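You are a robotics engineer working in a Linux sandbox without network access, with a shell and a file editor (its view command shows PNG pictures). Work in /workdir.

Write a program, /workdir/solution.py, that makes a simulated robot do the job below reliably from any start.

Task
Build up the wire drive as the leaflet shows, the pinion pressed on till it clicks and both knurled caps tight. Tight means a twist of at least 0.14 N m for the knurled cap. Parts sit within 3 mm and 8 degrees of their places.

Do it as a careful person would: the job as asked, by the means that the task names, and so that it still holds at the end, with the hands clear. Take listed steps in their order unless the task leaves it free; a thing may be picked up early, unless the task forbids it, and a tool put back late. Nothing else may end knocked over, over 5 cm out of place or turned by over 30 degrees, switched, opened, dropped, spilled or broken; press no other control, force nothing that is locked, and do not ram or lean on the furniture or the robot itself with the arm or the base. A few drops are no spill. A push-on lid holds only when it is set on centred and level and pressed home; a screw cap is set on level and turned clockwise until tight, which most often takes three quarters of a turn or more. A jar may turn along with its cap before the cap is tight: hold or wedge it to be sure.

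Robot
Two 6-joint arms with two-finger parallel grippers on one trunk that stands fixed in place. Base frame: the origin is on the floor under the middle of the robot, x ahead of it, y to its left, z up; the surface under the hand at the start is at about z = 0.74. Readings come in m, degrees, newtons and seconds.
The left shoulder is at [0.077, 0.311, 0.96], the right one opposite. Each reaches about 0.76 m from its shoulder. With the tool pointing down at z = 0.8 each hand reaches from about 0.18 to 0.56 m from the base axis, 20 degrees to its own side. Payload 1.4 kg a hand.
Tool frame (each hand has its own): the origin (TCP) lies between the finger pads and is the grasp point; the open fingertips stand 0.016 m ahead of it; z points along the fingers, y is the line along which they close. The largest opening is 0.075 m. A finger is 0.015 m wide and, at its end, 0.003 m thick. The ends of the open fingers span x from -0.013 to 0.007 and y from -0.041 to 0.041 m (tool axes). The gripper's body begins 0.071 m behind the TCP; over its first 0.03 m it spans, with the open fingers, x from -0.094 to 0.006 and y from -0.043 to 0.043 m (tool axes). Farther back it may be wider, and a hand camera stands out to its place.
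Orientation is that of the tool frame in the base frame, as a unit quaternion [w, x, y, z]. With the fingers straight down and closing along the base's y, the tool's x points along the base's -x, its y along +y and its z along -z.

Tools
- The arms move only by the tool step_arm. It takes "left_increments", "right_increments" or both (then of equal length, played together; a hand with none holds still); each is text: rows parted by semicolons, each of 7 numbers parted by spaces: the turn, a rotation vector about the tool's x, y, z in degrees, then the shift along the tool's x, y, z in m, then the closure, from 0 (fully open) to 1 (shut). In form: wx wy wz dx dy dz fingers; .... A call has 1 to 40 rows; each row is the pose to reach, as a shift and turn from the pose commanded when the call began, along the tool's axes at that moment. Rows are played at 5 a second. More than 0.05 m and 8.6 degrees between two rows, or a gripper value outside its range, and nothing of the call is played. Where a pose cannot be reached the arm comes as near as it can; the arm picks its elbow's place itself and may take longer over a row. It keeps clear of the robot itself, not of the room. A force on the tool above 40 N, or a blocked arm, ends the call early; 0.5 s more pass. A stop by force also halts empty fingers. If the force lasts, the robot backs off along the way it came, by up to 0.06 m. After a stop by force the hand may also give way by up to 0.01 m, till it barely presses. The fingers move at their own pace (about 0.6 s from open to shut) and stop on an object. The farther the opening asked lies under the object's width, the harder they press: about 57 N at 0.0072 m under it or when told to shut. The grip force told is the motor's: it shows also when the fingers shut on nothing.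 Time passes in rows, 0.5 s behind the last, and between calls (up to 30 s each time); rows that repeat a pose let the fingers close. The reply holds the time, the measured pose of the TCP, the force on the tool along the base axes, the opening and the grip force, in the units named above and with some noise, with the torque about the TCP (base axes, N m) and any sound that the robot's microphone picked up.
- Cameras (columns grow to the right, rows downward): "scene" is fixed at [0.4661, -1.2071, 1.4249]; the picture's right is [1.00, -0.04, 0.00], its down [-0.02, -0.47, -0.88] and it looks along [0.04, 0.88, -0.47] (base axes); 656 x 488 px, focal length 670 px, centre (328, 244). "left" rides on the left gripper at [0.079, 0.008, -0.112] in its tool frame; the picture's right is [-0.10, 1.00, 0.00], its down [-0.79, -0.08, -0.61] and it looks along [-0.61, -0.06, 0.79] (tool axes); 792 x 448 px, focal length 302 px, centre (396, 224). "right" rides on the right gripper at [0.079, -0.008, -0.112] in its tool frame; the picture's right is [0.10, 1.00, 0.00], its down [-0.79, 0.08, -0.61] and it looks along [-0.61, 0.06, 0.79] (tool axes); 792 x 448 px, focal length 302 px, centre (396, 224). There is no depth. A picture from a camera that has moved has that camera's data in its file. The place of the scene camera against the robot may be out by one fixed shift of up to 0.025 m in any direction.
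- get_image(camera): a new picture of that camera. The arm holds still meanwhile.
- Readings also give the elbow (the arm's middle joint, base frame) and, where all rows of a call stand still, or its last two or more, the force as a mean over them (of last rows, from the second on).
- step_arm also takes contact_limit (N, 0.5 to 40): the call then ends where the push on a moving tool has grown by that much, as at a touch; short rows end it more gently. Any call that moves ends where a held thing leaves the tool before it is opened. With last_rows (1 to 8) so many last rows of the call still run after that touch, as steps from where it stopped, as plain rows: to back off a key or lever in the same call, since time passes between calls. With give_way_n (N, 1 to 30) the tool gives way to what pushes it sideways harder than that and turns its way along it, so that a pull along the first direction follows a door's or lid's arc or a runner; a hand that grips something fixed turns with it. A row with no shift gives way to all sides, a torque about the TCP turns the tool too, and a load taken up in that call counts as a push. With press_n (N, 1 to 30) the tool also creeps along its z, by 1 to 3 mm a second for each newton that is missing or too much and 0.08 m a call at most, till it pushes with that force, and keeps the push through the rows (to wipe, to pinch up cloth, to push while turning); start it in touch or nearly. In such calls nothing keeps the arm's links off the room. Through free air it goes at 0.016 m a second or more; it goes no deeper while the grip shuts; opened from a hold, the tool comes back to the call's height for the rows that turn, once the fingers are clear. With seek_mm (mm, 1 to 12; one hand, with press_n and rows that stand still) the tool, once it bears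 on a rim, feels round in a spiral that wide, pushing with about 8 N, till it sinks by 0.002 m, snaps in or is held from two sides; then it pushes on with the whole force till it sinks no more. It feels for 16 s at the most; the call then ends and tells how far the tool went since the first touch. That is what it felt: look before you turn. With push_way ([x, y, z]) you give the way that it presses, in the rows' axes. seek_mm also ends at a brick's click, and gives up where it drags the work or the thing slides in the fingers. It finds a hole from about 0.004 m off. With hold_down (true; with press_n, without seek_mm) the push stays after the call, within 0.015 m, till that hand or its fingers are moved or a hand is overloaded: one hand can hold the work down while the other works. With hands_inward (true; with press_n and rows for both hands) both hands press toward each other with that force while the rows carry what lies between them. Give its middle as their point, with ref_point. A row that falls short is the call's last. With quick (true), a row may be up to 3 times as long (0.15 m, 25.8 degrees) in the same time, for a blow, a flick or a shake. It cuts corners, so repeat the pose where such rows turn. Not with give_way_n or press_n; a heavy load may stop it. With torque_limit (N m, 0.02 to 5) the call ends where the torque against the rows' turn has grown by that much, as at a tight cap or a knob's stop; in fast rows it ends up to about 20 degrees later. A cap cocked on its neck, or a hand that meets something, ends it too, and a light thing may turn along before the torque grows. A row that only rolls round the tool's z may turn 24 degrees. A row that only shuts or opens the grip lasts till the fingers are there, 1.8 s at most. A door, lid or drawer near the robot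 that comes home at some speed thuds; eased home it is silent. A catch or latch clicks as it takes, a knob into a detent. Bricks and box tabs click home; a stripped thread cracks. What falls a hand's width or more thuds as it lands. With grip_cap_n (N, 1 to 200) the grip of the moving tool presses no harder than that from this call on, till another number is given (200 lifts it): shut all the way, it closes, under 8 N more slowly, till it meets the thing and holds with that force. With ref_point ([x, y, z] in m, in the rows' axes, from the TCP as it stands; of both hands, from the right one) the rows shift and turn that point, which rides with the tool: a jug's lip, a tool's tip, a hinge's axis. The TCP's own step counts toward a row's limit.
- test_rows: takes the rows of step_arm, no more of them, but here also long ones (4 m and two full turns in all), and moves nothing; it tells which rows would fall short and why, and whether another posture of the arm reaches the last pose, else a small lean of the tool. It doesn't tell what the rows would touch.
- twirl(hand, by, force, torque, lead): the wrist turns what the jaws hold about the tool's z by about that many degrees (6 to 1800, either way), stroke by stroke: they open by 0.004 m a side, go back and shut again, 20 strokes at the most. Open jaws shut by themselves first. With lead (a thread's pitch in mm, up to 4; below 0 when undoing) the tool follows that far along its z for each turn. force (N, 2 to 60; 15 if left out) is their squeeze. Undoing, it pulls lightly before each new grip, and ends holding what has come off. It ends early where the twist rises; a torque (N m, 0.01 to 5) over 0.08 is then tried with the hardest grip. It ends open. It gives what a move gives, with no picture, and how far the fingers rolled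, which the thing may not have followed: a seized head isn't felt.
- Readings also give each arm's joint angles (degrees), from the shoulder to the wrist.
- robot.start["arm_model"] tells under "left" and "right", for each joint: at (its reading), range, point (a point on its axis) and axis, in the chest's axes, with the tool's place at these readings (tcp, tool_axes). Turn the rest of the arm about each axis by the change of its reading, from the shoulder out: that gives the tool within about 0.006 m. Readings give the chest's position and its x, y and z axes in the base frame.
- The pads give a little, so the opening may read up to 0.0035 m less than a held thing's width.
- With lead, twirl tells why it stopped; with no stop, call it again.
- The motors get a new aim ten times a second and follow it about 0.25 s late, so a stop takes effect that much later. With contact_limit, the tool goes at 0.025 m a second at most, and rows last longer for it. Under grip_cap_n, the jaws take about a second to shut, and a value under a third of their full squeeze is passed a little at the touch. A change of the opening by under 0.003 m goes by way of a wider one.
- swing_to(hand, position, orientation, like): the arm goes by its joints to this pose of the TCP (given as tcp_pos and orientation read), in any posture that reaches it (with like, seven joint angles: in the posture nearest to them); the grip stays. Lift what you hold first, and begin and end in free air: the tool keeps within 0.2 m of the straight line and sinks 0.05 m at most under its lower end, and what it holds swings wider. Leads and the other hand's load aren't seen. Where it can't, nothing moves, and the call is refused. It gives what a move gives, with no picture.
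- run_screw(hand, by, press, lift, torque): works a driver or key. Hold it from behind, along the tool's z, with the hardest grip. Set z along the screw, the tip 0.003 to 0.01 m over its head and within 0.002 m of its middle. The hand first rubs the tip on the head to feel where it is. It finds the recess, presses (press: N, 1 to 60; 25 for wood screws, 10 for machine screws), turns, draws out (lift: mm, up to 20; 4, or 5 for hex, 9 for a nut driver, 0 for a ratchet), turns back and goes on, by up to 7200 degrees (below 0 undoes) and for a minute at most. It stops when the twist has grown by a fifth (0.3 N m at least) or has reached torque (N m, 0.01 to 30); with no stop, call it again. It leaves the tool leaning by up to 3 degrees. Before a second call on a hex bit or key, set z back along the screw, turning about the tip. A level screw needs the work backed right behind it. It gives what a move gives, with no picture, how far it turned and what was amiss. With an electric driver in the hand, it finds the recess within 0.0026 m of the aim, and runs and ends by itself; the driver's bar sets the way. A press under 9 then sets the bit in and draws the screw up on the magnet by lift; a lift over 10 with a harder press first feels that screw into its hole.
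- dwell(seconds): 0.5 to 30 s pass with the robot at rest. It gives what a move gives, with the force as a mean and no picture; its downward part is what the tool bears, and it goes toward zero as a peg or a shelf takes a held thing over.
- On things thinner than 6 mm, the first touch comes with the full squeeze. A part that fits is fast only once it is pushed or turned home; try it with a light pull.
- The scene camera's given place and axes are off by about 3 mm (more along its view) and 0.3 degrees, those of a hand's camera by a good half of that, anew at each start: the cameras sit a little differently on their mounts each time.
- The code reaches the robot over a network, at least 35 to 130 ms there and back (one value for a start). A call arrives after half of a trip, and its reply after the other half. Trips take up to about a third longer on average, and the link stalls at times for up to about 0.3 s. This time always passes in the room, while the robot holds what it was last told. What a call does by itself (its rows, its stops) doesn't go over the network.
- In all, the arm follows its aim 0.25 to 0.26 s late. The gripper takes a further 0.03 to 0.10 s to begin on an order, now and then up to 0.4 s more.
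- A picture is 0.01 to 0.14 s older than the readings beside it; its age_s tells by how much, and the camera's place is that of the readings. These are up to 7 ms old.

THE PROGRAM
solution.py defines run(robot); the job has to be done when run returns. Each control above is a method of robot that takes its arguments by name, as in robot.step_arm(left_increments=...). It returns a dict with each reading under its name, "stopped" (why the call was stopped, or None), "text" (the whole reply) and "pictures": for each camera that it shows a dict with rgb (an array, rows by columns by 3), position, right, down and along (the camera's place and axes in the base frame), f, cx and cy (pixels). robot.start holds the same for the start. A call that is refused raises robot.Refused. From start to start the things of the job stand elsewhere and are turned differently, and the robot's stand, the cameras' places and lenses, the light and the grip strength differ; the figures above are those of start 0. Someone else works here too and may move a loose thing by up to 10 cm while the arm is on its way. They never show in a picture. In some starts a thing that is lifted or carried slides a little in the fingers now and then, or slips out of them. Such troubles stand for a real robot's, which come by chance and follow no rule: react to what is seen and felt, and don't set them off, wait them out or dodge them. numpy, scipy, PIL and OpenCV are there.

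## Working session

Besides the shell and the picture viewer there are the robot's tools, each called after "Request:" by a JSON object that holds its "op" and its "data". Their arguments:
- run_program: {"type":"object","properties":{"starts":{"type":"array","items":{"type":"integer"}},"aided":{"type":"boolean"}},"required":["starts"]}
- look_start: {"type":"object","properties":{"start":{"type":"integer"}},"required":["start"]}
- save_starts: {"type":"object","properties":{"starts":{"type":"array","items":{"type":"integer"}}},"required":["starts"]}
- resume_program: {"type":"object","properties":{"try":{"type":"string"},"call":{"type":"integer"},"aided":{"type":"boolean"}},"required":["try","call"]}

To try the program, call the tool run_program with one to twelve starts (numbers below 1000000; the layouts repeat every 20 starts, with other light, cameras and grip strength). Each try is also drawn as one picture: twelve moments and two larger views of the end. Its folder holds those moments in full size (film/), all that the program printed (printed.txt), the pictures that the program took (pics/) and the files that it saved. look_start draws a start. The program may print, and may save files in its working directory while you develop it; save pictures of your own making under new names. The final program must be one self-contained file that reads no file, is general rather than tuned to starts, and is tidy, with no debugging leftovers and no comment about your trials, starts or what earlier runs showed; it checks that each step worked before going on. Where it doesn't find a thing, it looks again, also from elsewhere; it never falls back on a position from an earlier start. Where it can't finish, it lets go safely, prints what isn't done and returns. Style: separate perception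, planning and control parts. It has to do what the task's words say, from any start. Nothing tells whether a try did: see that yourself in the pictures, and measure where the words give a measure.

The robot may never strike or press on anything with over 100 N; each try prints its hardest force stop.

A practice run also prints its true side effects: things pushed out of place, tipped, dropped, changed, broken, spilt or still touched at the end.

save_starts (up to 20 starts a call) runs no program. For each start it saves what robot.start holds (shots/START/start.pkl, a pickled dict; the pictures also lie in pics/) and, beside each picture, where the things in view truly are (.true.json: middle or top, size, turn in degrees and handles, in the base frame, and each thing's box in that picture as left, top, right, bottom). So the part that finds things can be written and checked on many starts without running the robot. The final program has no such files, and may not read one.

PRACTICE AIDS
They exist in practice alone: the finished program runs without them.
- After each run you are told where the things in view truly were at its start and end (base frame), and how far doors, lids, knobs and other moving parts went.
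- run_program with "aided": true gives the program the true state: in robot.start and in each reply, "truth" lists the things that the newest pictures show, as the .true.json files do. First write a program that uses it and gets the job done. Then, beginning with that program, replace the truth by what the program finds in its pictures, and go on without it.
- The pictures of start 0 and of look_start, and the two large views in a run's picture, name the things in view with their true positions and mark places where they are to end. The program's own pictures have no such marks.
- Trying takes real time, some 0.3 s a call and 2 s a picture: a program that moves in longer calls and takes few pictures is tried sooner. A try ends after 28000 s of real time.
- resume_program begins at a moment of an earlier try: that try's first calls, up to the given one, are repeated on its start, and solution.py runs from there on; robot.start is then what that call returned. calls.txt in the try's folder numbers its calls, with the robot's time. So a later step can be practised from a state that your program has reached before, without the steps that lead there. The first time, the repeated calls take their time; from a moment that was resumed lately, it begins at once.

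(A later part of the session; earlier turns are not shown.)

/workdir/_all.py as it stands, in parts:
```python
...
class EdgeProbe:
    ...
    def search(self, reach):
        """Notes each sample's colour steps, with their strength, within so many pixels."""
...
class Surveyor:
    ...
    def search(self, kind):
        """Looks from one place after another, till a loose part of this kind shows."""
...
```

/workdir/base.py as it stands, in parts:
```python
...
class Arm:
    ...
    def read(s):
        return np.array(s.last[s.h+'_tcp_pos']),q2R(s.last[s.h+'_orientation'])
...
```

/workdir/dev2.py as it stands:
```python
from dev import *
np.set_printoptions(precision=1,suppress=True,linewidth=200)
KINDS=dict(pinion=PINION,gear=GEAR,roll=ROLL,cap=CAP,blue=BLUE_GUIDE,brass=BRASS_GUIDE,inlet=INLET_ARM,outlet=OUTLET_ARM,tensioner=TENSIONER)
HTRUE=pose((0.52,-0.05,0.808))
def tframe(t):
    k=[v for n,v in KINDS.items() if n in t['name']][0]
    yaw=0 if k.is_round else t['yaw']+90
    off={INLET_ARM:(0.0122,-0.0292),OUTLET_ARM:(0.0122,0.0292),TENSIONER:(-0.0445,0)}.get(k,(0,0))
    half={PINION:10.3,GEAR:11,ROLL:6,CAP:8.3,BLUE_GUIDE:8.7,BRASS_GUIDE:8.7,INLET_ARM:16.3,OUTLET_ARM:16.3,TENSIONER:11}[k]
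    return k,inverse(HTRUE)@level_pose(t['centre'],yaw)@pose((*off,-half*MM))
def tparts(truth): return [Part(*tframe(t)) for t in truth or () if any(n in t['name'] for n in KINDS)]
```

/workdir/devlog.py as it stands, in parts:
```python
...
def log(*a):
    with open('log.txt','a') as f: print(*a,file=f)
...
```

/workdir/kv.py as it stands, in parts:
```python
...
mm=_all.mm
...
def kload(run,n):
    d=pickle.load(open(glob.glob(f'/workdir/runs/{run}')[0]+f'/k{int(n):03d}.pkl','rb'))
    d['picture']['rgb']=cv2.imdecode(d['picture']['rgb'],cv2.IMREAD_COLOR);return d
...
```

Request:
{"op": "run_program", "data": {"starts": [1,6,7,9,11,12,14,15,16], "aided": true}}

```text
start 1: the program ran to its end; ended at 424 s after 168 calls; force stops 0; side effects: none; picture: runs/034_start1/film.png
truly, at the start (base frame, m): brass wire guide middle [0.49, -0.235, 0.766], turned -90.0 degrees; blue wire guide middle [0.49, -0.295, 0.766], turned -90.0 degrees; drive gear middle [0.412, 0.193, 0.751], turned -112.0 degrees; feed roll middle [0.564, 0.145, 0.746], turned -94.0 degrees; inlet pressure arm middle [0.616, -0.212, 0.756], turned -116.0 degrees; tensioner middle [0.463, -0.384, 0.751], turned -157.0 degrees; drive gear middle [0.502, 0.266, 0.751], turned -124.0 degrees; feed roll middle [0.642, 0.189, 0.746], turned -92.0 degrees; outlet pressure arm middle [0.638, -0.321, 0.756], turned -77.0 degrees; tensioner middle [0.565, -0.33, 0.751], turned -176.0 degrees; motor pinion middle [0.458, 0.014, 0.75], turned -67.0 degrees; knurled cap middle [0.581, 0.22, 0.748], turned -75.0 degrees; knurled cap middle [0.661, 0.354, 0.748], turned -99.0 degrees
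truly, at the end (base frame, m): brass wire guide middle [0.49, -0.235, 0.766], turned -90.0 degrees; blue wire guide middle [0.49, -0.295, 0.766], turned -90.0 degrees; drive gear middle [0.52, -0.082, 0.819], turned -142.0 degrees; feed roll middle [0.55, 0.084, 0.749], turned -102.0 degrees; inlet pressure arm middle [0.616, -0.212, 0.756], turned -116.0 degrees; tensioner middle [0.463, -0.384, 0.751], turned -157.0 degrees; drive gear middle [0.52, -0.018, 0.819], turned -153.0 degrees; feed roll middle [0.519, -0.018, 0.823], turned -141.0 degrees; outlet pressure arm middle [0.638, -0.321, 0.756], turned -77.0 degrees; tensioner middle [0.565, -0.33, 0.751], turned -176.0 degrees; motor pinion middle [0.506, -0.05, 0.819], turned 73.0 degrees; knurled cap middle [0.581, 0.22, 0.748], turned -75.0 degrees; knurled cap middle [0.661, 0.354, 0.748], turned -99.0 degrees
Not done: to fit: feed roll, blue wire guide, brass wire guide, knurled cap, knurled cap, inlet pressure arm, outlet pressure arm, tensioner, tensioner (the part was not found)

start 6: the program ran to its end; ended at 1064 s after 470 calls; force stops 0; side effects: none; picture: runs/034_start6/film.png
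truly, at the start (base frame, m): brass wire guide middle [0.49, -0.235, 0.766], turned -90.0 degrees; blue wire guide middle [0.49, -0.295, 0.766], turned -90.0 degrees; drive gear middle [0.415, 0.218, 0.751], turned -70.0 degrees; feed roll middle [0.436, 0.075, 0.746], turned -88.0 degrees; inlet pressure arm middle [0.701, -0.213, 0.756], turned -90.0 degrees; tensioner middle [0.466, -0.391, 0.751], turned -171.0 degrees; drive gear middle [0.448, 0.291, 0.751], turned -74.0 degrees; feed roll middle [0.651, 0.186, 0.746], turned -76.0 degrees; outlet pressure arm middle [0.579, -0.265, 0.756], turned -65.0 degrees; tensioner middle [0.573, -0.41, 0.751], turned 165.0 degrees; motor pinion middle [0.468, 0.142, 0.75], turned -129.0 degrees; knurled cap middle [0.582, 0.213, 0.748], turned -128.0 degrees; knurled cap middle [0.568, 0.312, 0.748], turned -103.0 degrees
truly, at the end (base frame, m): brass wire guide middle [0.539, -0.05, 0.817], turned -90.0 degrees; blue wire guide middle [0.539, 0.042, 0.817], turned -90.0 degrees; drive gear middle [0.52, -0.082, 0.819], turned -99.0 degrees; feed roll middle [0.519, -0.018, 0.823], turned -98.0 degrees; inlet pressure arm middle [0.559, -0.009, 0.824], turned -88.0 degrees; tensioner middle [0.555, 0.018, 0.834], turned -90.0 degrees; drive gear middle [0.52, -0.018, 0.819], turned -85.0 degrees; feed roll middle [0.521, -0.082, 0.823], turned -106.0 degrees; outlet pressure arm middle [0.56, -0.092, 0.824], turned -90.0 degrees; tensioner middle [0.554, -0.118, 0.834], turned -90.0 degrees; motor pinion middle [0.506, -0.05, 0.819], turned 27.0 degrees; knurled cap middle [0.52, -0.018, 0.839], turned -148.0 degrees; knurled cap middle [0.52, -0.082, 0.839], turned -143.0 degrees

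start 7: the program ran to its end; ended at 1046 s after 466 calls; force stops 0; side effects: none; picture: runs/034_start7/film.png
truly, at the start (base frame, m): brass wire guide middle [0.49, -0.235, 0.766], turned -90.0 degrees; blue wire guide middle [0.49, -0.295, 0.766], turned -90.0 degrees; drive gear middle [0.361, 0.182, 0.751], turned -54.0 degrees; feed roll middle [0.555, 0.138, 0.746], turned -96.0 degrees; inlet pressure arm middle [0.599, -0.241, 0.756], turned -96.0 degrees; tensioner middle [0.377, -0.359, 0.751], turned -161.0 degrees; drive gear middle [0.444, 0.253, 0.751], turned -64.0 degrees; feed roll middle [0.582, 0.217, 0.746], turned -78.0 degrees; outlet pressure arm middle [0.711, -0.331, 0.756], turned -88.0 degrees; tensioner middle [0.507, -0.406, 0.751], turned 149.0 degrees; motor pinion middle [0.405, 0.116, 0.75], turned -98.0 degrees; knurled cap middle [0.685, 0.265, 0.748], turned -92.0 degrees; knurled cap middle [0.659, 0.337, 0.748], turned -121.0 degrees
truly, at the end (base frame, m): brass wire guide middle [0.539, -0.05, 0.817], turned -91.0 degrees; blue wire guide middle [0.539, 0.042, 0.817], turned -88.0 degrees; drive gear middle [0.52, -0.018, 0.819], turned -74.0 degrees; feed roll middle [0.519, -0.018, 0.823], turned -136.0 degrees; inlet pressure arm middle [0.56, -0.008, 0.824], turned -90.0 degrees; tensioner middle [0.555, 0.017, 0.834], turned -91.0 degrees; drive gear middle [0.52, -0.082, 0.819], turned -79.0 degrees; feed roll middle [0.519, -0.082, 0.823], turned -111.0 degrees; outlet pressure arm middle [0.56, -0.092, 0.824], turned -90.0 degrees; tensioner middle [0.555, -0.118, 0.834], turned -90.0 degrees; motor pinion middle [0.506, -0.05, 0.819], turned -120.0 degrees; knurled cap middle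 [0.52, -0.082, 0.839], turned -122.0 degrees; knurled cap middle [0.52, -0.018, 0.839], turned -162.0 degrees

start 9: the program ran to its end; ended at 1001 s after 469 calls; force stops 0; side effects: none; picture: runs/034_start9/film.png
truly, at the start (base frame, m): brass wire guide middle [0.49, -0.235, 0.766], turned -90.0 degrees; blue wire guide middle [0.49, -0.295, 0.766], turned -90.0 degrees; drive gear middle [0.412, 0.132, 0.751], turned -96.0 degrees; feed roll middle [0.554, 0.117, 0.746], turned -80.0 degrees; inlet pressure arm middle [0.62, -0.231, 0.756], turned -78.0 degrees; tensioner middle [0.399, -0.31, 0.751], turned 155.0 degrees; drive gear middle [0.395, 0.239, 0.751], turned -124.0 degrees; feed roll middle [0.585, 0.185, 0.746], turned -93.0 degrees; outlet pressure arm middle [0.621, -0.387, 0.756], turned -81.0 degrees; tensioner middle [0.496, -0.405, 0.751], turned -163.0 degrees; motor pinion middle [0.491, 0.146, 0.75], turned -53.0 degrees; knurled cap middle [0.643, 0.313, 0.748], turned -56.0 degrees; knurled cap middle [0.537, 0.354, 0.748], turned -75.0 degrees
truly, at the end (base frame, m): brass wire guide middle [0.539, -0.05, 0.817], turned -90.0 degrees; blue wire guide middle [0.539, 0.042, 0.817], turned -89.0 degrees; drive gear middle [0.52, -0.018, 0.819], turned -117.0 degrees; feed roll middle [0.52, -0.018, 0.823], turned -121.0 degrees; inlet pressure arm middle [0.559, -0.008, 0.824], turned -89.0 degrees; tensioner middle [0.555, -0.118, 0.834], turned -90.0 degrees; drive gear middle [0.52, -0.082, 0.819], turned -155.0 degrees; feed roll middle [0.52, -0.083, 0.823], turned -118.0 degrees; outlet pressure arm middle [0.56, -0.092, 0.824], turned -90.0 degrees; tensioner middle [0.555, 0.018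, 0.834], turned -90.0 degrees; motor pinion middle [0.506, -0.05, 0.819], turned -72.0 degrees; knurled cap middle [0.52, -0.082, 0.839], turned -97.0 degrees; knurled cap middle [0.52, -0.018, 0.839], turned -115.0 degrees

start 11: the program ran to its end; ended at 1012 s after 442 calls; force stops 0; side effects: none; picture: runs/034_start11/film.png
truly, at the start (base frame, m): brass wire guide middle [0.49, -0.235, 0.766], turned -90.0 degrees; blue wire guide middle [0.49, -0.295, 0.766], turned -90.0 degrees; drive gear middle [0.372, 0.14, 0.751], turned -100.0 degrees; feed roll middle [0.556, 0.127, 0.746], turned -92.0 degrees; inlet pressure arm middle [0.592, -0.271, 0.756], turned -102.0 degrees; tensioner middle [0.416, -0.373, 0.751], turned 172.0 degrees; drive gear middle [0.555, 0.218, 0.751], turned -88.0 degrees; feed roll middle [0.657, 0.233, 0.746], turned -62.0 degrees; outlet pressure arm middle [0.637, -0.399, 0.756], turned -116.0 degrees; tensioner middle [0.566, -0.453, 0.751], turned -176.0 degrees; motor pinion middle [0.477, 0.116, 0.75], turned -107.0 degrees; knurled cap middle [0.512, 0.283, 0.748], turned -61.0 degrees; knurled cap middle [0.511, 0.387, 0.748], turned -119.0 degrees
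truly, at the end (base frame, m): brass wire guide middle [0.539, -0.05, 0.817], turned -90.0 degrees; blue wire guide middle [0.539, 0.042, 0.817], turned -90.0 degrees; drive gear middle [0.52, -0.018, 0.819], turned -129.0 degrees; feed roll middle [0.52, -0.018, 0.823], turned -133.0 degrees; inlet pressure arm middle [0.56, -0.008, 0.824], turned -90.0 degrees; tensioner middle [0.554, -0.118, 0.834], turned -90.0 degrees; drive gear middle [0.52, -0.082, 0.819], turned -119.0 degrees; feed roll middle [0.52, -0.082, 0.823], turned -92.0 degrees; outlet pressure arm middle [0.56, -0.092, 0.824], turned -90.0 degrees; tensioner middle [0.555, 0.018, 0.834], turned -90.0 degrees; motor pinion middle [0.506, -0.05, 0.819], turned -128.0 degrees; knurled cap middle [0.52, -0.082, 0.839], turned -100.0 degrees; knurled cap middle [0.52, -0.018, 0.839], turned -169.0 degrees

start 12: the program ran to its end; ended at 982 s after 442 calls; force stops 0; side effects: none; picture: runs/034_start12/film.png
truly, at the start (base frame, m): brass wire guide middle [0.49, -0.235, 0.766], turned -90.0 degrees; blue wire guide middle [0.49, -0.295, 0.766], turned -90.0 degrees; drive gear middle [0.406, 0.09, 0.751], turned -118.0 degrees; feed roll middle [0.566, 0.128, 0.746], turned -75.0 degrees; inlet pressure arm middle [0.636, -0.182, 0.756], turned -81.0 degrees; tensioner middle [0.359, -0.388, 0.751], turned -155.0 degrees; drive gear middle [0.472, 0.245, 0.751], turned -110.0 degrees; feed roll middle [0.653, 0.22, 0.746], turned -110.0 degrees; outlet pressure arm middle [0.632, -0.38, 0.756], turned -55.0 degrees; tensioner middle [0.437, -0.322, 0.751], turned 175.0 degrees; motor pinion middle [0.476, 0.138, 0.75], turned -63.0 degrees; knurled cap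 middle [0.572, 0.231, 0.748], turned -87.0 degrees; knurled cap middle [0.698, 0.313, 0.748], turned -127.0 degrees
truly, at the end (base frame, m): brass wire guide middle [0.539, -0.05, 0.817], turned -91.0 degrees; blue wire guide middle [0.539, 0.042, 0.817], turned -89.0 degrees; drive gear middle [0.52, -0.018, 0.819], turned -138.0 degrees; feed roll middle [0.52, -0.018, 0.823], turned -115.0 degrees; inlet pressure arm middle [0.56, -0.008, 0.824], turned -90.0 degrees; tensioner middle [0.555, 0.018, 0.834], turned -90.0 degrees; drive gear middle [0.52, -0.082, 0.819], turned -140.0 degrees; feed roll middle [0.52, -0.082, 0.823], turned -140.0 degrees; outlet pressure arm middle [0.56, -0.092, 0.824], turned -90.0 degrees; tensioner middle [0.555, -0.118, 0.834], turned -90.0 degrees; motor pinion middle [0.506, -0.05, 0.819], turned -83.0 degrees; knurled cap middle [0.52, -0.018, 0.839], turned -108.0 degrees; knurled cap middle [0.52, -0.082, 0.839], turned -167.0 degrees

start 14: the program ran to its end; ended at 1037 s after 478 calls; force stops 0; side effects: none; picture: runs/034_start14/film.png
truly, at the start (base frame, m): brass wire guide middle [0.49, -0.235, 0.766], turned -90.0 degrees; blue wire guide middle [0.49, -0.295, 0.766], turned -90.0 degrees; drive gear middle [0.401, 0.165, 0.751], turned -63.0 degrees; feed roll middle [0.44, 0.071, 0.746], turned -111.0 degrees; inlet pressure arm middle [0.568, -0.249, 0.756], turned -82.0 degrees; tensioner middle [0.397, -0.306, 0.751], turned 168.0 degrees; drive gear middle [0.509, 0.267, 0.751], turned -71.0 degrees; feed roll middle [0.557, 0.166, 0.746], turned -123.0 degrees; outlet pressure arm middle [0.603, -0.381, 0.756], turned -83.0 degrees; tensioner middle [0.515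, -0.437, 0.751], turned 165.0 degrees; motor pinion middle [0.497, 0.147, 0.75], turned -77.0 degrees; knurled cap middle [0.69, 0.261, 0.748], turned -89.0 degrees; knurled cap middle [0.47, 0.366, 0.748], turned -71.0 degrees
truly, at the end (base frame, m): brass wire guide middle [0.539, -0.05, 0.817], turned -89.0 degrees; blue wire guide middle [0.539, 0.042, 0.817], turned -90.0 degrees; drive gear middle [0.52, -0.018, 0.819], turned -76.0 degrees; feed roll middle [0.519, -0.082, 0.823], turned -151.0 degrees; inlet pressure arm middle [0.559, -0.009, 0.824], turned -88.0 degrees; tensioner middle [0.555, -0.118, 0.834], turned -90.0 degrees; drive gear middle [0.52, -0.082, 0.819], turned -111.0 degrees; feed roll middle [0.519, -0.018, 0.823], turned -153.0 degrees; outlet pressure arm middle [0.56, -0.092, 0.824], turned -90.0 degrees; tensioner middle [0.555, 0.018, 0.834], turned -90.0 degrees; motor pinion middle [0.506, -0.05, 0.819], turned -97.0 degrees; knurled cap middle [0.52, -0.082, 0.839], turned -138.0 degrees; knurled cap middle [0.52, -0.018, 0.839], turned -118.0 degrees

start 15: the program ran to its end; ended at 1430 s after 531 calls; force stops 0; side effects: none; picture: runs/034_start15/film.png
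truly, at the start (base frame, m): brass wire guide middle [0.49, -0.235, 0.766], turned -90.0 degrees; blue wire guide middle [0.49, -0.295, 0.766], turned -90.0 degrees; drive gear middle [0.548, 0.178, 0.751], turned -80.0 degrees; feed roll middle [0.441, 0.089, 0.746], turned -109.0 degrees; inlet pressure arm middle [0.645, -0.157, 0.756], turned -95.0 degrees; tensioner middle [0.413, -0.371, 0.751], turned 151.0 degrees; drive gear middle [0.41, 0.238, 0.751], turned -64.0 degrees; feed roll middle [0.646, 0.226, 0.746], turned -122.0 degrees; outlet pressure arm middle [0.612, -0.273, 0.756], turned -104.0 degrees; tensioner middle [0.527, -0.417, 0.751], turned 175.0 degrees; motor pinion middle [0.455, 0.144, 0.75], turned -100.0 degrees; knurled cap middle [0.554, 0.246, 0.748], turned -82.0 degrees; knurled cap middle [0.501, 0.282, 0.748], turned -125.0 degrees
truly, at the end (base frame, m): brass wire guide middle [0.539, -0.05, 0.817], turned -90.0 degrees; blue wire guide middle [0.539, 0.042, 0.817], turned -90.0 degrees; drive gear middle [0.52, -0.082, 0.819], turned -110.0 degrees; feed roll middle [0.519, -0.018, 0.823], turned -118.0 degrees; inlet pressure arm middle [0.602, -0.2, 0.766], turned -171.0 degrees; tensioner middle [0.413, -0.371, 0.751], turned 151.0 degrees; drive gear middle [0.52, -0.018, 0.819], turned -94.0 degrees; feed roll middle [0.52, -0.083, 0.823], turned -142.0 degrees; outlet pressure arm middle [0.612, -0.273, 0.756], turned -104.0 degrees; tensioner middle [0.527, -0.417, 0.751], turned 175.0 degrees; motor pinion middle [0.506, -0.05, 0.819], turned -120.0 degrees; knurled cap middle [0.52, -0.018, 0.839], turned -103.0 degrees; knurled cap middle [0.52, -0.082, 0.839], turned -163.0 degrees
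Not done: to fit: inlet pressure arm, outlet pressure arm, tensioner, tensioner (the part is no longer where it was)

start 16: the program ran to its end; ended at 441 s after 163 calls; force stops 0; side effects: none; picture: runs/034_start16/film.png
truly, at the start (base frame, m): brass wire guide middle [0.49, -0.235, 0.766], turned -90.0 degrees; blue wire guide middle [0.49, -0.295, 0.766], turned -90.0 degrees; drive gear middle [0.379, 0.207, 0.751], turned -109.0 degrees; feed roll middle [0.578, 0.142, 0.746], turned -76.0 degrees; inlet pressure arm middle [0.646, -0.258, 0.756], turned -95.0 degrees; tensioner middle [0.413, -0.408, 0.751], turned -154.0 degrees; drive gear middle [0.482, 0.285, 0.751], turned -90.0 degrees; feed roll middle [0.571, 0.225, 0.746], turned -90.0 degrees; outlet pressure arm middle [0.68, -0.376, 0.756], turned -66.0 degrees; tensioner middle [0.515, -0.393, 0.751], turned 166.0 degrees; motor pinion middle [0.457, 0.127, 0.75], turned -77.0 degrees; knurled cap middle [0.467, 0.216, 0.748], turned -130.0 degrees; knurled cap middle [0.584, 0.378, 0.748], turned -119.0 degrees
truly, at the end (base frame, m): brass wire guide middle [0.49, -0.235, 0.766], turned -90.0 degrees; blue wire guide middle [0.49, -0.295, 0.766], turned -90.0 degrees; drive gear middle [0.52, -0.082, 0.819], turned -139.0 degrees; feed roll middle [0.571, 0.027, 0.814], turned -85.0 degrees; inlet pressure arm middle [0.646, -0.258, 0.756], turned -95.0 degrees; tensioner middle [0.413, -0.408, 0.751], turned -154.0 degrees; drive gear middle [0.52, -0.018, 0.819], turned -120.0 degrees; feed roll middle [0.519, -0.018, 0.823], turned -138.0 degrees; outlet pressure arm middle [0.68, -0.376, 0.756], turned -66.0 degrees; tensioner middle [0.515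, -0.393, 0.751], turned 166.0 degrees; motor pinion middle [0.506, -0.05, 0.819], turned -97.0 degrees; knurled cap middle [0.467, 0.216, 0.748], turned -130.0 degrees; knurled cap middle [0.584, 0.378, 0.748], turned -119.0 degrees
Not done: to fit: feed roll, blue wire guide, brass wire guide, knurled cap, knurled cap, inlet pressure arm, outlet pressure arm, tensioner, tensioner (the part was not found)
```

```bash
cd /workdir; for s in 1 6 7 9 11 12 14 15 16; do echo "== $s"; grep -E "^(TROUBLE|HOOK|END)|gone|SLID" runs/034_start$s/log.txt | cut -c1-160; done
```

```text
== 1
TROUBLE the part slipped out of the fingers call 134 t=306 cpu=125
TROUBLE the part was not found call 167 t=413 cpu=190
END call 168 t=424 cpu=190
== 6
TROUBLE the part slipped out of the fingers call 40 t=138 cpu=94
  gone drive gear [-72.8 341.4 -68. ] 0.00
TROUBLE the part is no longer where it was call 79 t=230 cpu=130
TROUBLE the cap is not tight call 329 t=772 cpu=242
END call 470 t=1064 cpu=295
== 7
  gone pinion [-116.3  169.6  -68. ] 0.00
TROUBLE the part is no longer where it was call 34 t=135 cpu=93
  held 62 0.66 [-0.2 -0.0 0.4|0.1 -0.0 -0.0] 0.82 [-2.4 -0.9 2.5|0.3 0.3 -0.0] SLID 0.82  TRUE [-0.4  0.   0.3] yaw -30 tilt 0
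TROUBLE the part slipped out of the fingers call 62 t=192 cpu=111
TROUBLE the part slipped out of the fingers call 142 t=333 cpu=154
  held 161 0.36 [-0.3 -0.0 -0.1|-0.1 0.0 0.0] 0.71 [0.9 -2.3 -0.4|0.1 0.0 5.4] SLID TRUE [ 1.  -0.7 -0.2] yaw -116 tilt 1
END call 466 t=1046 cpu=280
== 9
  gone feed roll [ 63.8 235.6 -68. ] 0.00
TROUBLE the part is no longer where it was call 121 t=275 cpu=137
END call 469 t=1000 cpu=260
== 11
  gone knurled cap [109.8  54.9 -68. ] 0.03
  gone pinion [-43.6 165.8 -68. ] 0.00
TROUBLE the part is no longer where it was call 34 t=135 cpu=96
TROUBLE the fingers missed the part call 43 t=158 cpu=101
END call 442 t=1012 cpu=258
== 12
  held 186 0.43 [-0.2 -0.3 -0.0|-0.1 -0.0 0.0] 0.71 [2.7 -0.5 0.3|-0.0 -0.1 0.0] SLID TRUE [-1.1 -1.1  1.1] yaw -20 tilt 0
  held 53 0.67 [0.3 -0.0 0.4|0.1 1.0 -0.0] 0.82 [4.5 -0.2 -0.4|0.0 0.4 -0.0] SLID TRUE [-2.7 -1.3  1.7] yaw -36 tilt 0
  gone outlet pressure arm [ 104.4 -300.6  -68. ] 0.03
TROUBLE the part is no longer where it was call 377 t=870 cpu=224
END call 442 t=982 cpu=257
== 14
  gone knurled cap [ 29.6 171.3 -68. ] 0.01
  held 66 0.49 [0.4 -0.3 0.3|-0.1 -0.3 0.0] 0.76 [2.0 -1.0 0.7|-0.1 0.0 -0.0] SLID TRUE [-0.9  0.3  1.4] yaw 13 tilt 0
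TROUBLE the part slipped out of the fingers call 129 t=278 cpu=124
  held 184 0.43 [0.5 0.0 -0.1|0.3 0.6 0.0] 0.83 [-1.3 0.7 1.9|0.1 0.2 0.0] SLID TRUE [-0.2  0.6 -2.7] yaw -16 tilt 0
  held 58 0.40 [0.5 0.3 1.2|-0.0 -0.3 -0.0] 0.80 [3.1 -0.5 1.9|-0.1 -0.2 0.1] SLID TRUE [-0.3  3.5  2.6] yaw 1 tilt 0
  held 78 0.57 [-0.2 -0.4 -0.3|-0.6 0.3 0.2] 0.81 [-0.4 -1.5 0.5|-0.1 0.1 0.2] SLID TRUE [1.1 1.7 0.8] yaw -105 tilt 0
END call 478 t=1037 cpu=255
== 15
  gone feed roll [-80.2 142.5 -68. ] 0.04
  gone feed roll [125.  276.6 -68. ] 0.00
TROUBLE the part is no longer where it was call 122 t=284 cpu=136
TROUBLE the cap is not tight call 357 t=802 cpu=226
  gone pinion [ 99.8 -95.3 -68. ] 0.02
TROUBLE the part slipped out of the fingers call 396 t=908 cpu=237
  gone inlet pressure arm [-32.7 369.7 -68. ] 0.00
TROUBLE the part is no longer where it was call 407 t=944 cpu=257
  gone inlet pressure arm [-83.6 338.1 -68. ] 0.00
TROUBLE the part is no longer where it was call 429 t=1027 cpu=300
  gone inlet pressure arm [-51.2 394.1 -68. ] 0.00
TROUBLE the part is no longer where it was call 451 t=1111 cpu=343
  gone inlet pressure arm [ -13.9 -281.8  -68. ] 0.02
TROUBLE the part is no longer where it was call 458 t=1137 cpu=356
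  gone inlet pressure arm [-102.1  377.3  -68. ] 0.00
TROUBLE the part is no longer where it was call 465 t=1169 cpu=373
  gone inlet pressure arm [-103.5  377.5  -68. ] 0.00
TROUBLE the part is no longer where it was call 487 t=1252 cpu=417
  gone inlet pressure arm [ -14.9 -279.2  -68. ] 0.02
TROUBLE the part is no longer where it was call 494 t=1278 cpu=430
  gone inlet pressure arm [-82.8 338.3 -68. ] 0.00
TROUBLE the part is no longer where it was call 501 t=1311 cpu=448
  gone inlet pressure arm [137.1 -81.4 -68. ] 0.02
TROUBLE the part is no longer where it was call 530 t=1419 cpu=514
END call 531 t=1430 cpu=515
== 16
  gone knurled cap [-47.3 295.  -68. ] 0.02
  held 194 0.44 [-0.1 0.2 0.2|0.3 0.3 0.0] 0.68 [0.8 -1.7 -3.6|0.3 0.2 0.0] SLID 0.68  TRUE [-1.  -0.4  0.3] yaw -48 tilt 1
TROUBLE the part slipped out of the fingers call 129 t=311 cpu=131
TROUBLE the part was not found call 162 t=425 cpu=205
END call 163 t=441 cpu=206
```

```bash
cd /workdir && for s in 1 16 15; do echo "== $s"; grep -B12 -m1 "slipped" runs/034_start$s/log.txt | cut -c1-420; done; cat kv.py
```

```text
== 1
    l rows 3  miss [-1.8  0.3  1.2] F [-3.3  0.5  0. ] T [ 0.  3. -1.] gap 50.6 
  housing 0.75 458 [1.1 0.5 -1.0|0.3 -0.0 0.4]
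  pic 45 call 129 t=296 cpu=123
  locate 0.71 203 [-0.5 -0.0 -0.1|0.0 -0.1 0.0] TRUE [ 0.4 -1.3  0.1] yaw -4 tilt 0
    l rows 7 {'contact_limit': 15} miss [-0.3 -0.5  0.7] F [0.4 0.5 0.7] T [-3.  1. -1.] gap 50.6 
  at grip [1.5 -0.3 -0.6|0.0 -0.1 -0.1]
    l rows 1 {'grip_cap_n': 200} miss [ 0.2 -0.5  0.4] F [-0.8 -0.2  0.8] T [-2.  3. -2.] gap 35.2 
  housing 0.76 451 [-0.8 0.8 1.9|-1.2 -0.1 0.1]
  pic 46 call 132 t=301 cpu=124
  held 184 0.69 [0.0 -0.1 -0.0|0.1 -0.0 -0.0] 0.69  TRUE [ 0.8 -0.9 -2.7] yaw -4 tilt 0
    l rows 3 {'contact_limit': 25} miss [-1.1  0.1 -3.1] F [ 0.4  0.7 -1.3] T [-1.  1.  0.] gap 35.2 
    l rows 16  miss [38.3 87.5 24.4] F [ 4.9 -2.7  0.7] T [ 3.  4. -4.] gap 0.1 stopped in row 9 (left hand): the held thing left the tool; the commanded pose is now the measured one
TROUBLE the part slipped out of the fingers call 134 t=306 cpu=125
== 16
    l rows 4  miss [-1.9  0.4 -0. ] F [-1.7  0.9  0.7] T [3. 4. 1.] gap 51.4 
  housing 0.69 403 [1.8 -0.1 -0.8|0.1 0.0 0.4]
  pic 43 call 124 t=301 cpu=130
  locate 0.69 200 [0.7 1.0 -0.8|-0.0 0.1 -0.0] TRUE [-0.8 -0.9  0.8] yaw 14 tilt 0
    l rows 7 {'contact_limit': 15} miss [-1.4 -0.   0.6] F [-2.1  1.3 -0.1] T [-2.  3.  0.] gap 51.4 
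  at grip [0.3 0.1 0.1|0.1 0.1 -0.1]
    l rows 1 {'grip_cap_n': 200} miss [-0.2 -0.5  0.7] F [-0.7 -0.4  2.1] T [ 3.  2. -1.] gap 35.2 
  housing 0.74 360 [1.3 0.5 1.3|-1.0 0.1 0.3]
  pic 44 call 127 t=306 cpu=131
  held 184 0.63 [0.0 -0.1 -0.0|-0.1 -0.6 -0.1] 0.63  TRUE [-0.4 -1.1 -1.8] yaw 14 tilt 0
    l rows 3 {'contact_limit': 25} miss [-2.2  0.1 -3.7] F [ 0.7 -0.5 -3.4] T [ 2. -3.  5.] gap 35.2 
    l rows 16  miss [ 6.7 25.1 66.5] F [ 3.3 -2.3  0.3] T [ 2.  2. -1.] gap 0.1 stopped in row 12 (left hand): the held thing left the tool; the commanded pose is now the measured one
TROUBLE the part slipped out of the fingers call 129 t=311 cpu=131
== 15
    r rows 4  miss [-0.7  0.6  1.2] F [ 1.1 -0.8  1.6] T [ 4.  5. -1.] gap 53.9 
  housing 0.67 344 [-0.7 0.8 -1.9|-0.2 0.0 0.3]
  pic 94 call 391 t=898 cpu=235
  locate 0.79 273 [-0.2 0.6 -2.1|-0.2 0.1 0.0] TRUE [ 0.9 -1.9  1.8] yaw -5 tilt 0
    r rows 7 {'contact_limit': 15} miss [-1.3  0.7  0.1] F [-5.4 -1.   0. ] T [ 2. -1.  2.] gap 53.9 
  at grip [-0.5 0.3 -1.2|0.0 0.1 0.2]
    r rows 1 {'grip_cap_n': 200} miss [-1.   0.3  0.2] F [-1.2 -0.3  3.2] T [-6.  1. -3.] gap 40.9 
  housing 0.71 184 [-1.3 -0.3 -1.6|-0.3 0.0 0.1]
  pic 95 call 394 t=903 cpu=236
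  held 200 0.77 [0.0 0.7 -0.5|0.5 0.3 -1.4] 0.79  TRUE [ 0.2 -2.5  1.8] yaw -7 tilt 0
    r rows 3 {'contact_limit': 25} miss [-1.4 -0.1 -3.3] F [ 4.7  0.2 -2. ] T [-5. -4. -1.] gap 40.9 
    r rows 12  miss [ 26.  -46.6   5.3] F [-3.5 -1.4 -1.1] T [-4.  1.  1.] gap 0.0 stopped in row 9 (right hand): the held thing left the tool; the commanded pose is now the measured one
TROUBLE the part slipped out of the fingers call 396 t=908 cpu=237
"""kv.py run n n n ... [-o overlay] [-f full] [-c x,y,z crop at point] : contact sheet of kept pictures"""
from dev2 import *
import _all
_all.log=lambda *a:None;_all.mm=lambda v:np.round(np.asarray(v)*1e3,1);_all.mmd=lambda a,b:'';_all.keep=lambda *a:None;_all.truly=lambda *a:'';_all.clock=lambda:''
mm=_all.mm
def mmd(a,b):
    s=np.r_[b[:3,3]-a[:3,3],turn_vector(b@inverse(a))];return '[%.1f %.1f %.1f|%.1f %.1f %.1f]'%(*s[:3]*1e3,*np.degrees(s[3:]))
KN={k.name:k for k,_ in STEPS}
def kload(run,n):
    d=pickle.load(open(glob.glob(f'/workdir/runs/{run}')[0]+f'/k{int(n):03d}.pkl','rb'))
    d['picture']['rgb']=cv2.imdecode(d['picture']['rgb'],cv2.IMREAD_COLOR);return d
def kscene(d):
    S=Scene();S.loose=[Part(KN[n],f,s) for n,f,s in d['loose']];S.fitted=[Part(KN[n],f) for n,f in d['fitted']];S.holders={KN[n]:f for n,f in d['holders'].items()};return S
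def kview(d,things=()):
    T=d['tool'];return View(d['picture'],T@d['mount'],[(s,f,1.2*MM) for s,f in fingers_at(T,d['gap'])+[(PALM,T)]+list(things)])
if __name__=='__main__':
    a=sys.argv[1:];over='-o' in a;full='-f' in a;at=[np.array(eval(x[2:]))*MM for x in a if x.startswith('-c')];sc=([int(x[2:]) for x in a if x.startswith('-s')]+[3])[0]
    a=[x for x in a if x[0]!='-'];ims=[];run=None
    for x in a:
        if '_' in x: run=x;continue
        d=kload(run,x);v=kview(d)
        items=[]
        if over:
            items=[t for t in kscene(d).things() if t[0] is not HOLDER]
            if d['load']: items.append((KN[d['load']].shape,d['tool']@d['held']))
        if full: im=draw(v,items,1)
        else:
            im=draw(v,items,sc);c=v.project(at[0] if at else apply(d['tool'],[0,0,0.018]));cx,cy=int((792-c[0])*sc),int((448-c[1])*sc)
            im=np.pad(im,((240,240),(320,320),(0,0)));cx=np.clip(cx,0,792*sc);cy=np.clip(cy,0,448*sc);im=im[cy+30:cy+450,cx+40:cx+600].copy()
        ims.append(label(im,f'{run} {x}'))
    sheet(ims,min(2 if full else 3,len(ims)),'/workdir/v/a.png')
```

```bash
cd /workdir && cat > t27.py <<'E'
from kv import *
import re
for f in sorted(glob.glob('runs/0[123]*/log.txt')):
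    L=open(f).read().split('\n');run=f.split('/')[1]
    for i,l in enumerate(L):
        if 'TROUBLE the part slipped' in l:
            step=[x for x in L[:i] if x.startswith('STEP')][-1]
            n=int([x for x in L[:i] if x.startswith('  pic')][-1].split()[1])
            print(run,step[:75],'|',re.search(r'rows \d+',L[i-1])[0],re.findall(r'row \d+',L[i-1]),'pic',n)
            a=kload(run,n);key=a['load'].replace('drive ','')
            for m in (n,n+1,n+2,n+3):
                try:
                    b=kload(run,m)
                except Exception: break
                ts=[t for t in b['truth'] or () if key in t['name']]
                print('     ',m,[(mm(np.array(t['centre'])-(0.52,-0.05,0.808)).tolist(),round(t['yaw']),t.get('tilt')) for t in ts])
print(ts[0])
E
python t27.py
```

```text
018_start0 STEP tensioner right hold 1 40 8 yaws -124 0 from [ -45.6 -340.1  -68. ] to | rows 22 ['row 8'] pic 139
      139 [([-67.0, -376.0, -57.0], 145, 2), ([35.0, 67.0, 26.0], -91, 2)]
      140 [([-59.0, -353.0, -57.0], 142, 0), ([35.0, 67.0, 26.0], -91, 2)]
      141 [([-59.0, -353.0, -57.0], 142, 0), ([35.0, 67.0, 26.0], -91, 2)]
      142 [([-59.0, -353.0, -57.0], 142, 0), ([35.0, 67.0, 26.0], -91, 2)]
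020_start17 STEP pinion right hold 0 0 0 yaws 50 -80 from [-137.3   89.1  -68. ] to [-1 | rows 23 ['row 9'] pic 15
      15 [([-137.0, 87.0, -57.0], -94, 0)]
      16 [([-129.0, 80.0, -58.0], -112, 0)]
      17 [([-129.0, 80.0, -58.0], -112, 0)]
      18 [([-129.0, 80.0, -58.0], -112, 0)]
034_start1 STEP feed roll left hold 0 0 35 yaws -20 -40 from [ 44.5 194.7 -68. ] to [  | rows 16 ['row 9'] pic 46
      46 [([45.0, 196.0, -62.0], -94, 0), ([-1.0, 32.0, 15.0], -141, 0)]
      47 [([30.0, 134.0, -59.0], -102, 9), ([-1.0, 32.0, 15.0], -141, 0)]
      48 [([30.0, 134.0, -59.0], -102, 9), ([-1.0, 32.0, 15.0], -141, 0)]
      49 [([30.0, 134.0, -59.0], -102, 9), ([-1.0, 32.0, 15.0], -141, 0)]
034_start14 STEP feed roll right hold 0 0 25 yaws 40 30 from [-79.8 119.8 -68. ] to [ 0 | rows 12 ['row 9'] pic 43
      43 [([-81.0, 124.0, -62.0], -110, 0), ([37.0, 216.0, -62.0], -123, 0)]
      44 [([-80.0, 124.0, -62.0], -106, 0), ([37.0, 216.0, -62.0], -123, 0)]
      45 [([-80.0, 124.0, -62.0], -106, 0), ([37.0, 216.0, -62.0], -123, 0)]
      46 [([-80.0, 124.0, -62.0], -106, 0), ([37.0, 216.0, -62.0], -123, 0)]
034_start15 STEP inlet pressure arm right hold 2 45 30 yaws -4 0 from [ 134.1 -135.5  - | rows 12 ['row 9'] pic 95
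      95 [([126.0, -106.0, -51.0], -97, 0)]
      96 [([82.0, -150.0, -42.0], -171, 90)]
      97 [([82.0, -150.0, -42.0], -171, 90)]
      98 [([82.0, -150.0, -42.0], -171, 90)]
034_start16 STEP feed roll left hold 0 0 35 yaws -20 -40 from [ 57.8 191.3 -68. ] to [  | rows 16 ['row 12'] pic 44
      44 [([58.0, 192.0, -62.0], -76, 0), ([-1.0, 32.0, 15.0], -138, 0)]
      45 [([51.0, 77.0, 6.0], -85, 0), ([-1.0, 32.0, 15.0], -138, 0)]
      46 [([51.0, 77.0, 6.0], -85, 0), ([-1.0, 32.0, 15.0], -138, 0)]
      47 [([51.0, 77.0, 6.0], -85, 0), ([-1.0, 32.0, 15.0], -138, 0)]
034_start6 STEP pinion left hold 0 0 25 yaws -20 -40 from [-52.6 192.2 -68. ] to [-14. | rows 14 ['row 10'] pic 17
      17 [([-52.0, 192.0, -57.0], -129, 0)]
      18 [([-50.0, 107.0, -58.0], -114, 0)]
      19 [([-50.0, 107.0, -58.0], -114, 0)]
      20 [([-50.0, 107.0, -58.0], -114, 0)]
034_start7 STEP drive gear left hold 0 0 25 yaws -10 -40 from [-75.1 308.2 -68. ] to [ | rows 15 ['row 13'] pic 24
      24 [([-159.0, 232.0, -57.0], -54, 0), ([-76.0, 302.0, -57.0], -64, 0)]
      25 [([-159.0, 232.0, -57.0], -54, 0), ([-3.0, 156.0, -57.0], -59, 0)]
      26 [([-159.0, 232.0, -57.0], -54, 0), ([-3.0, 156.0, -57.0], -59, 0)]
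      27 [([-160.0, 233.0, -57.0], -54, 0), ([-3.0, 156.0, -57.0], -59, 0)]
034_start7 STEP feed roll left hold 0 0 35 yaws -10 -40 from [ 60.5 267.1 -68. ] to [  | rows 17 ['row 9'] pic 48
      48 [([0.0, 32.0, 15.0], -136, 0), ([63.0, 268.0, -62.0], -78, 0)]
      49 [([0.0, 32.0, 15.0], -136, 0), ([66.0, 232.0, -62.0], -81, 0)]
      50 [([0.0, 32.0, 15.0], -136, 0), ([66.0, 232.0, -62.0], -81, 0)]
      51 [([0.0, 32.0, 15.0], -136, 0), ([66.0, 232.0, -62.0], -81, 0)]
{'name': 'feed roll', 'centre': [0.52, -0.018, 0.823], 'size': [0.037, 0.037, 0.012], 'yaw': -136.0, 'tilt': 0, 'foot_top_z': [0.817, 0.829]}
```

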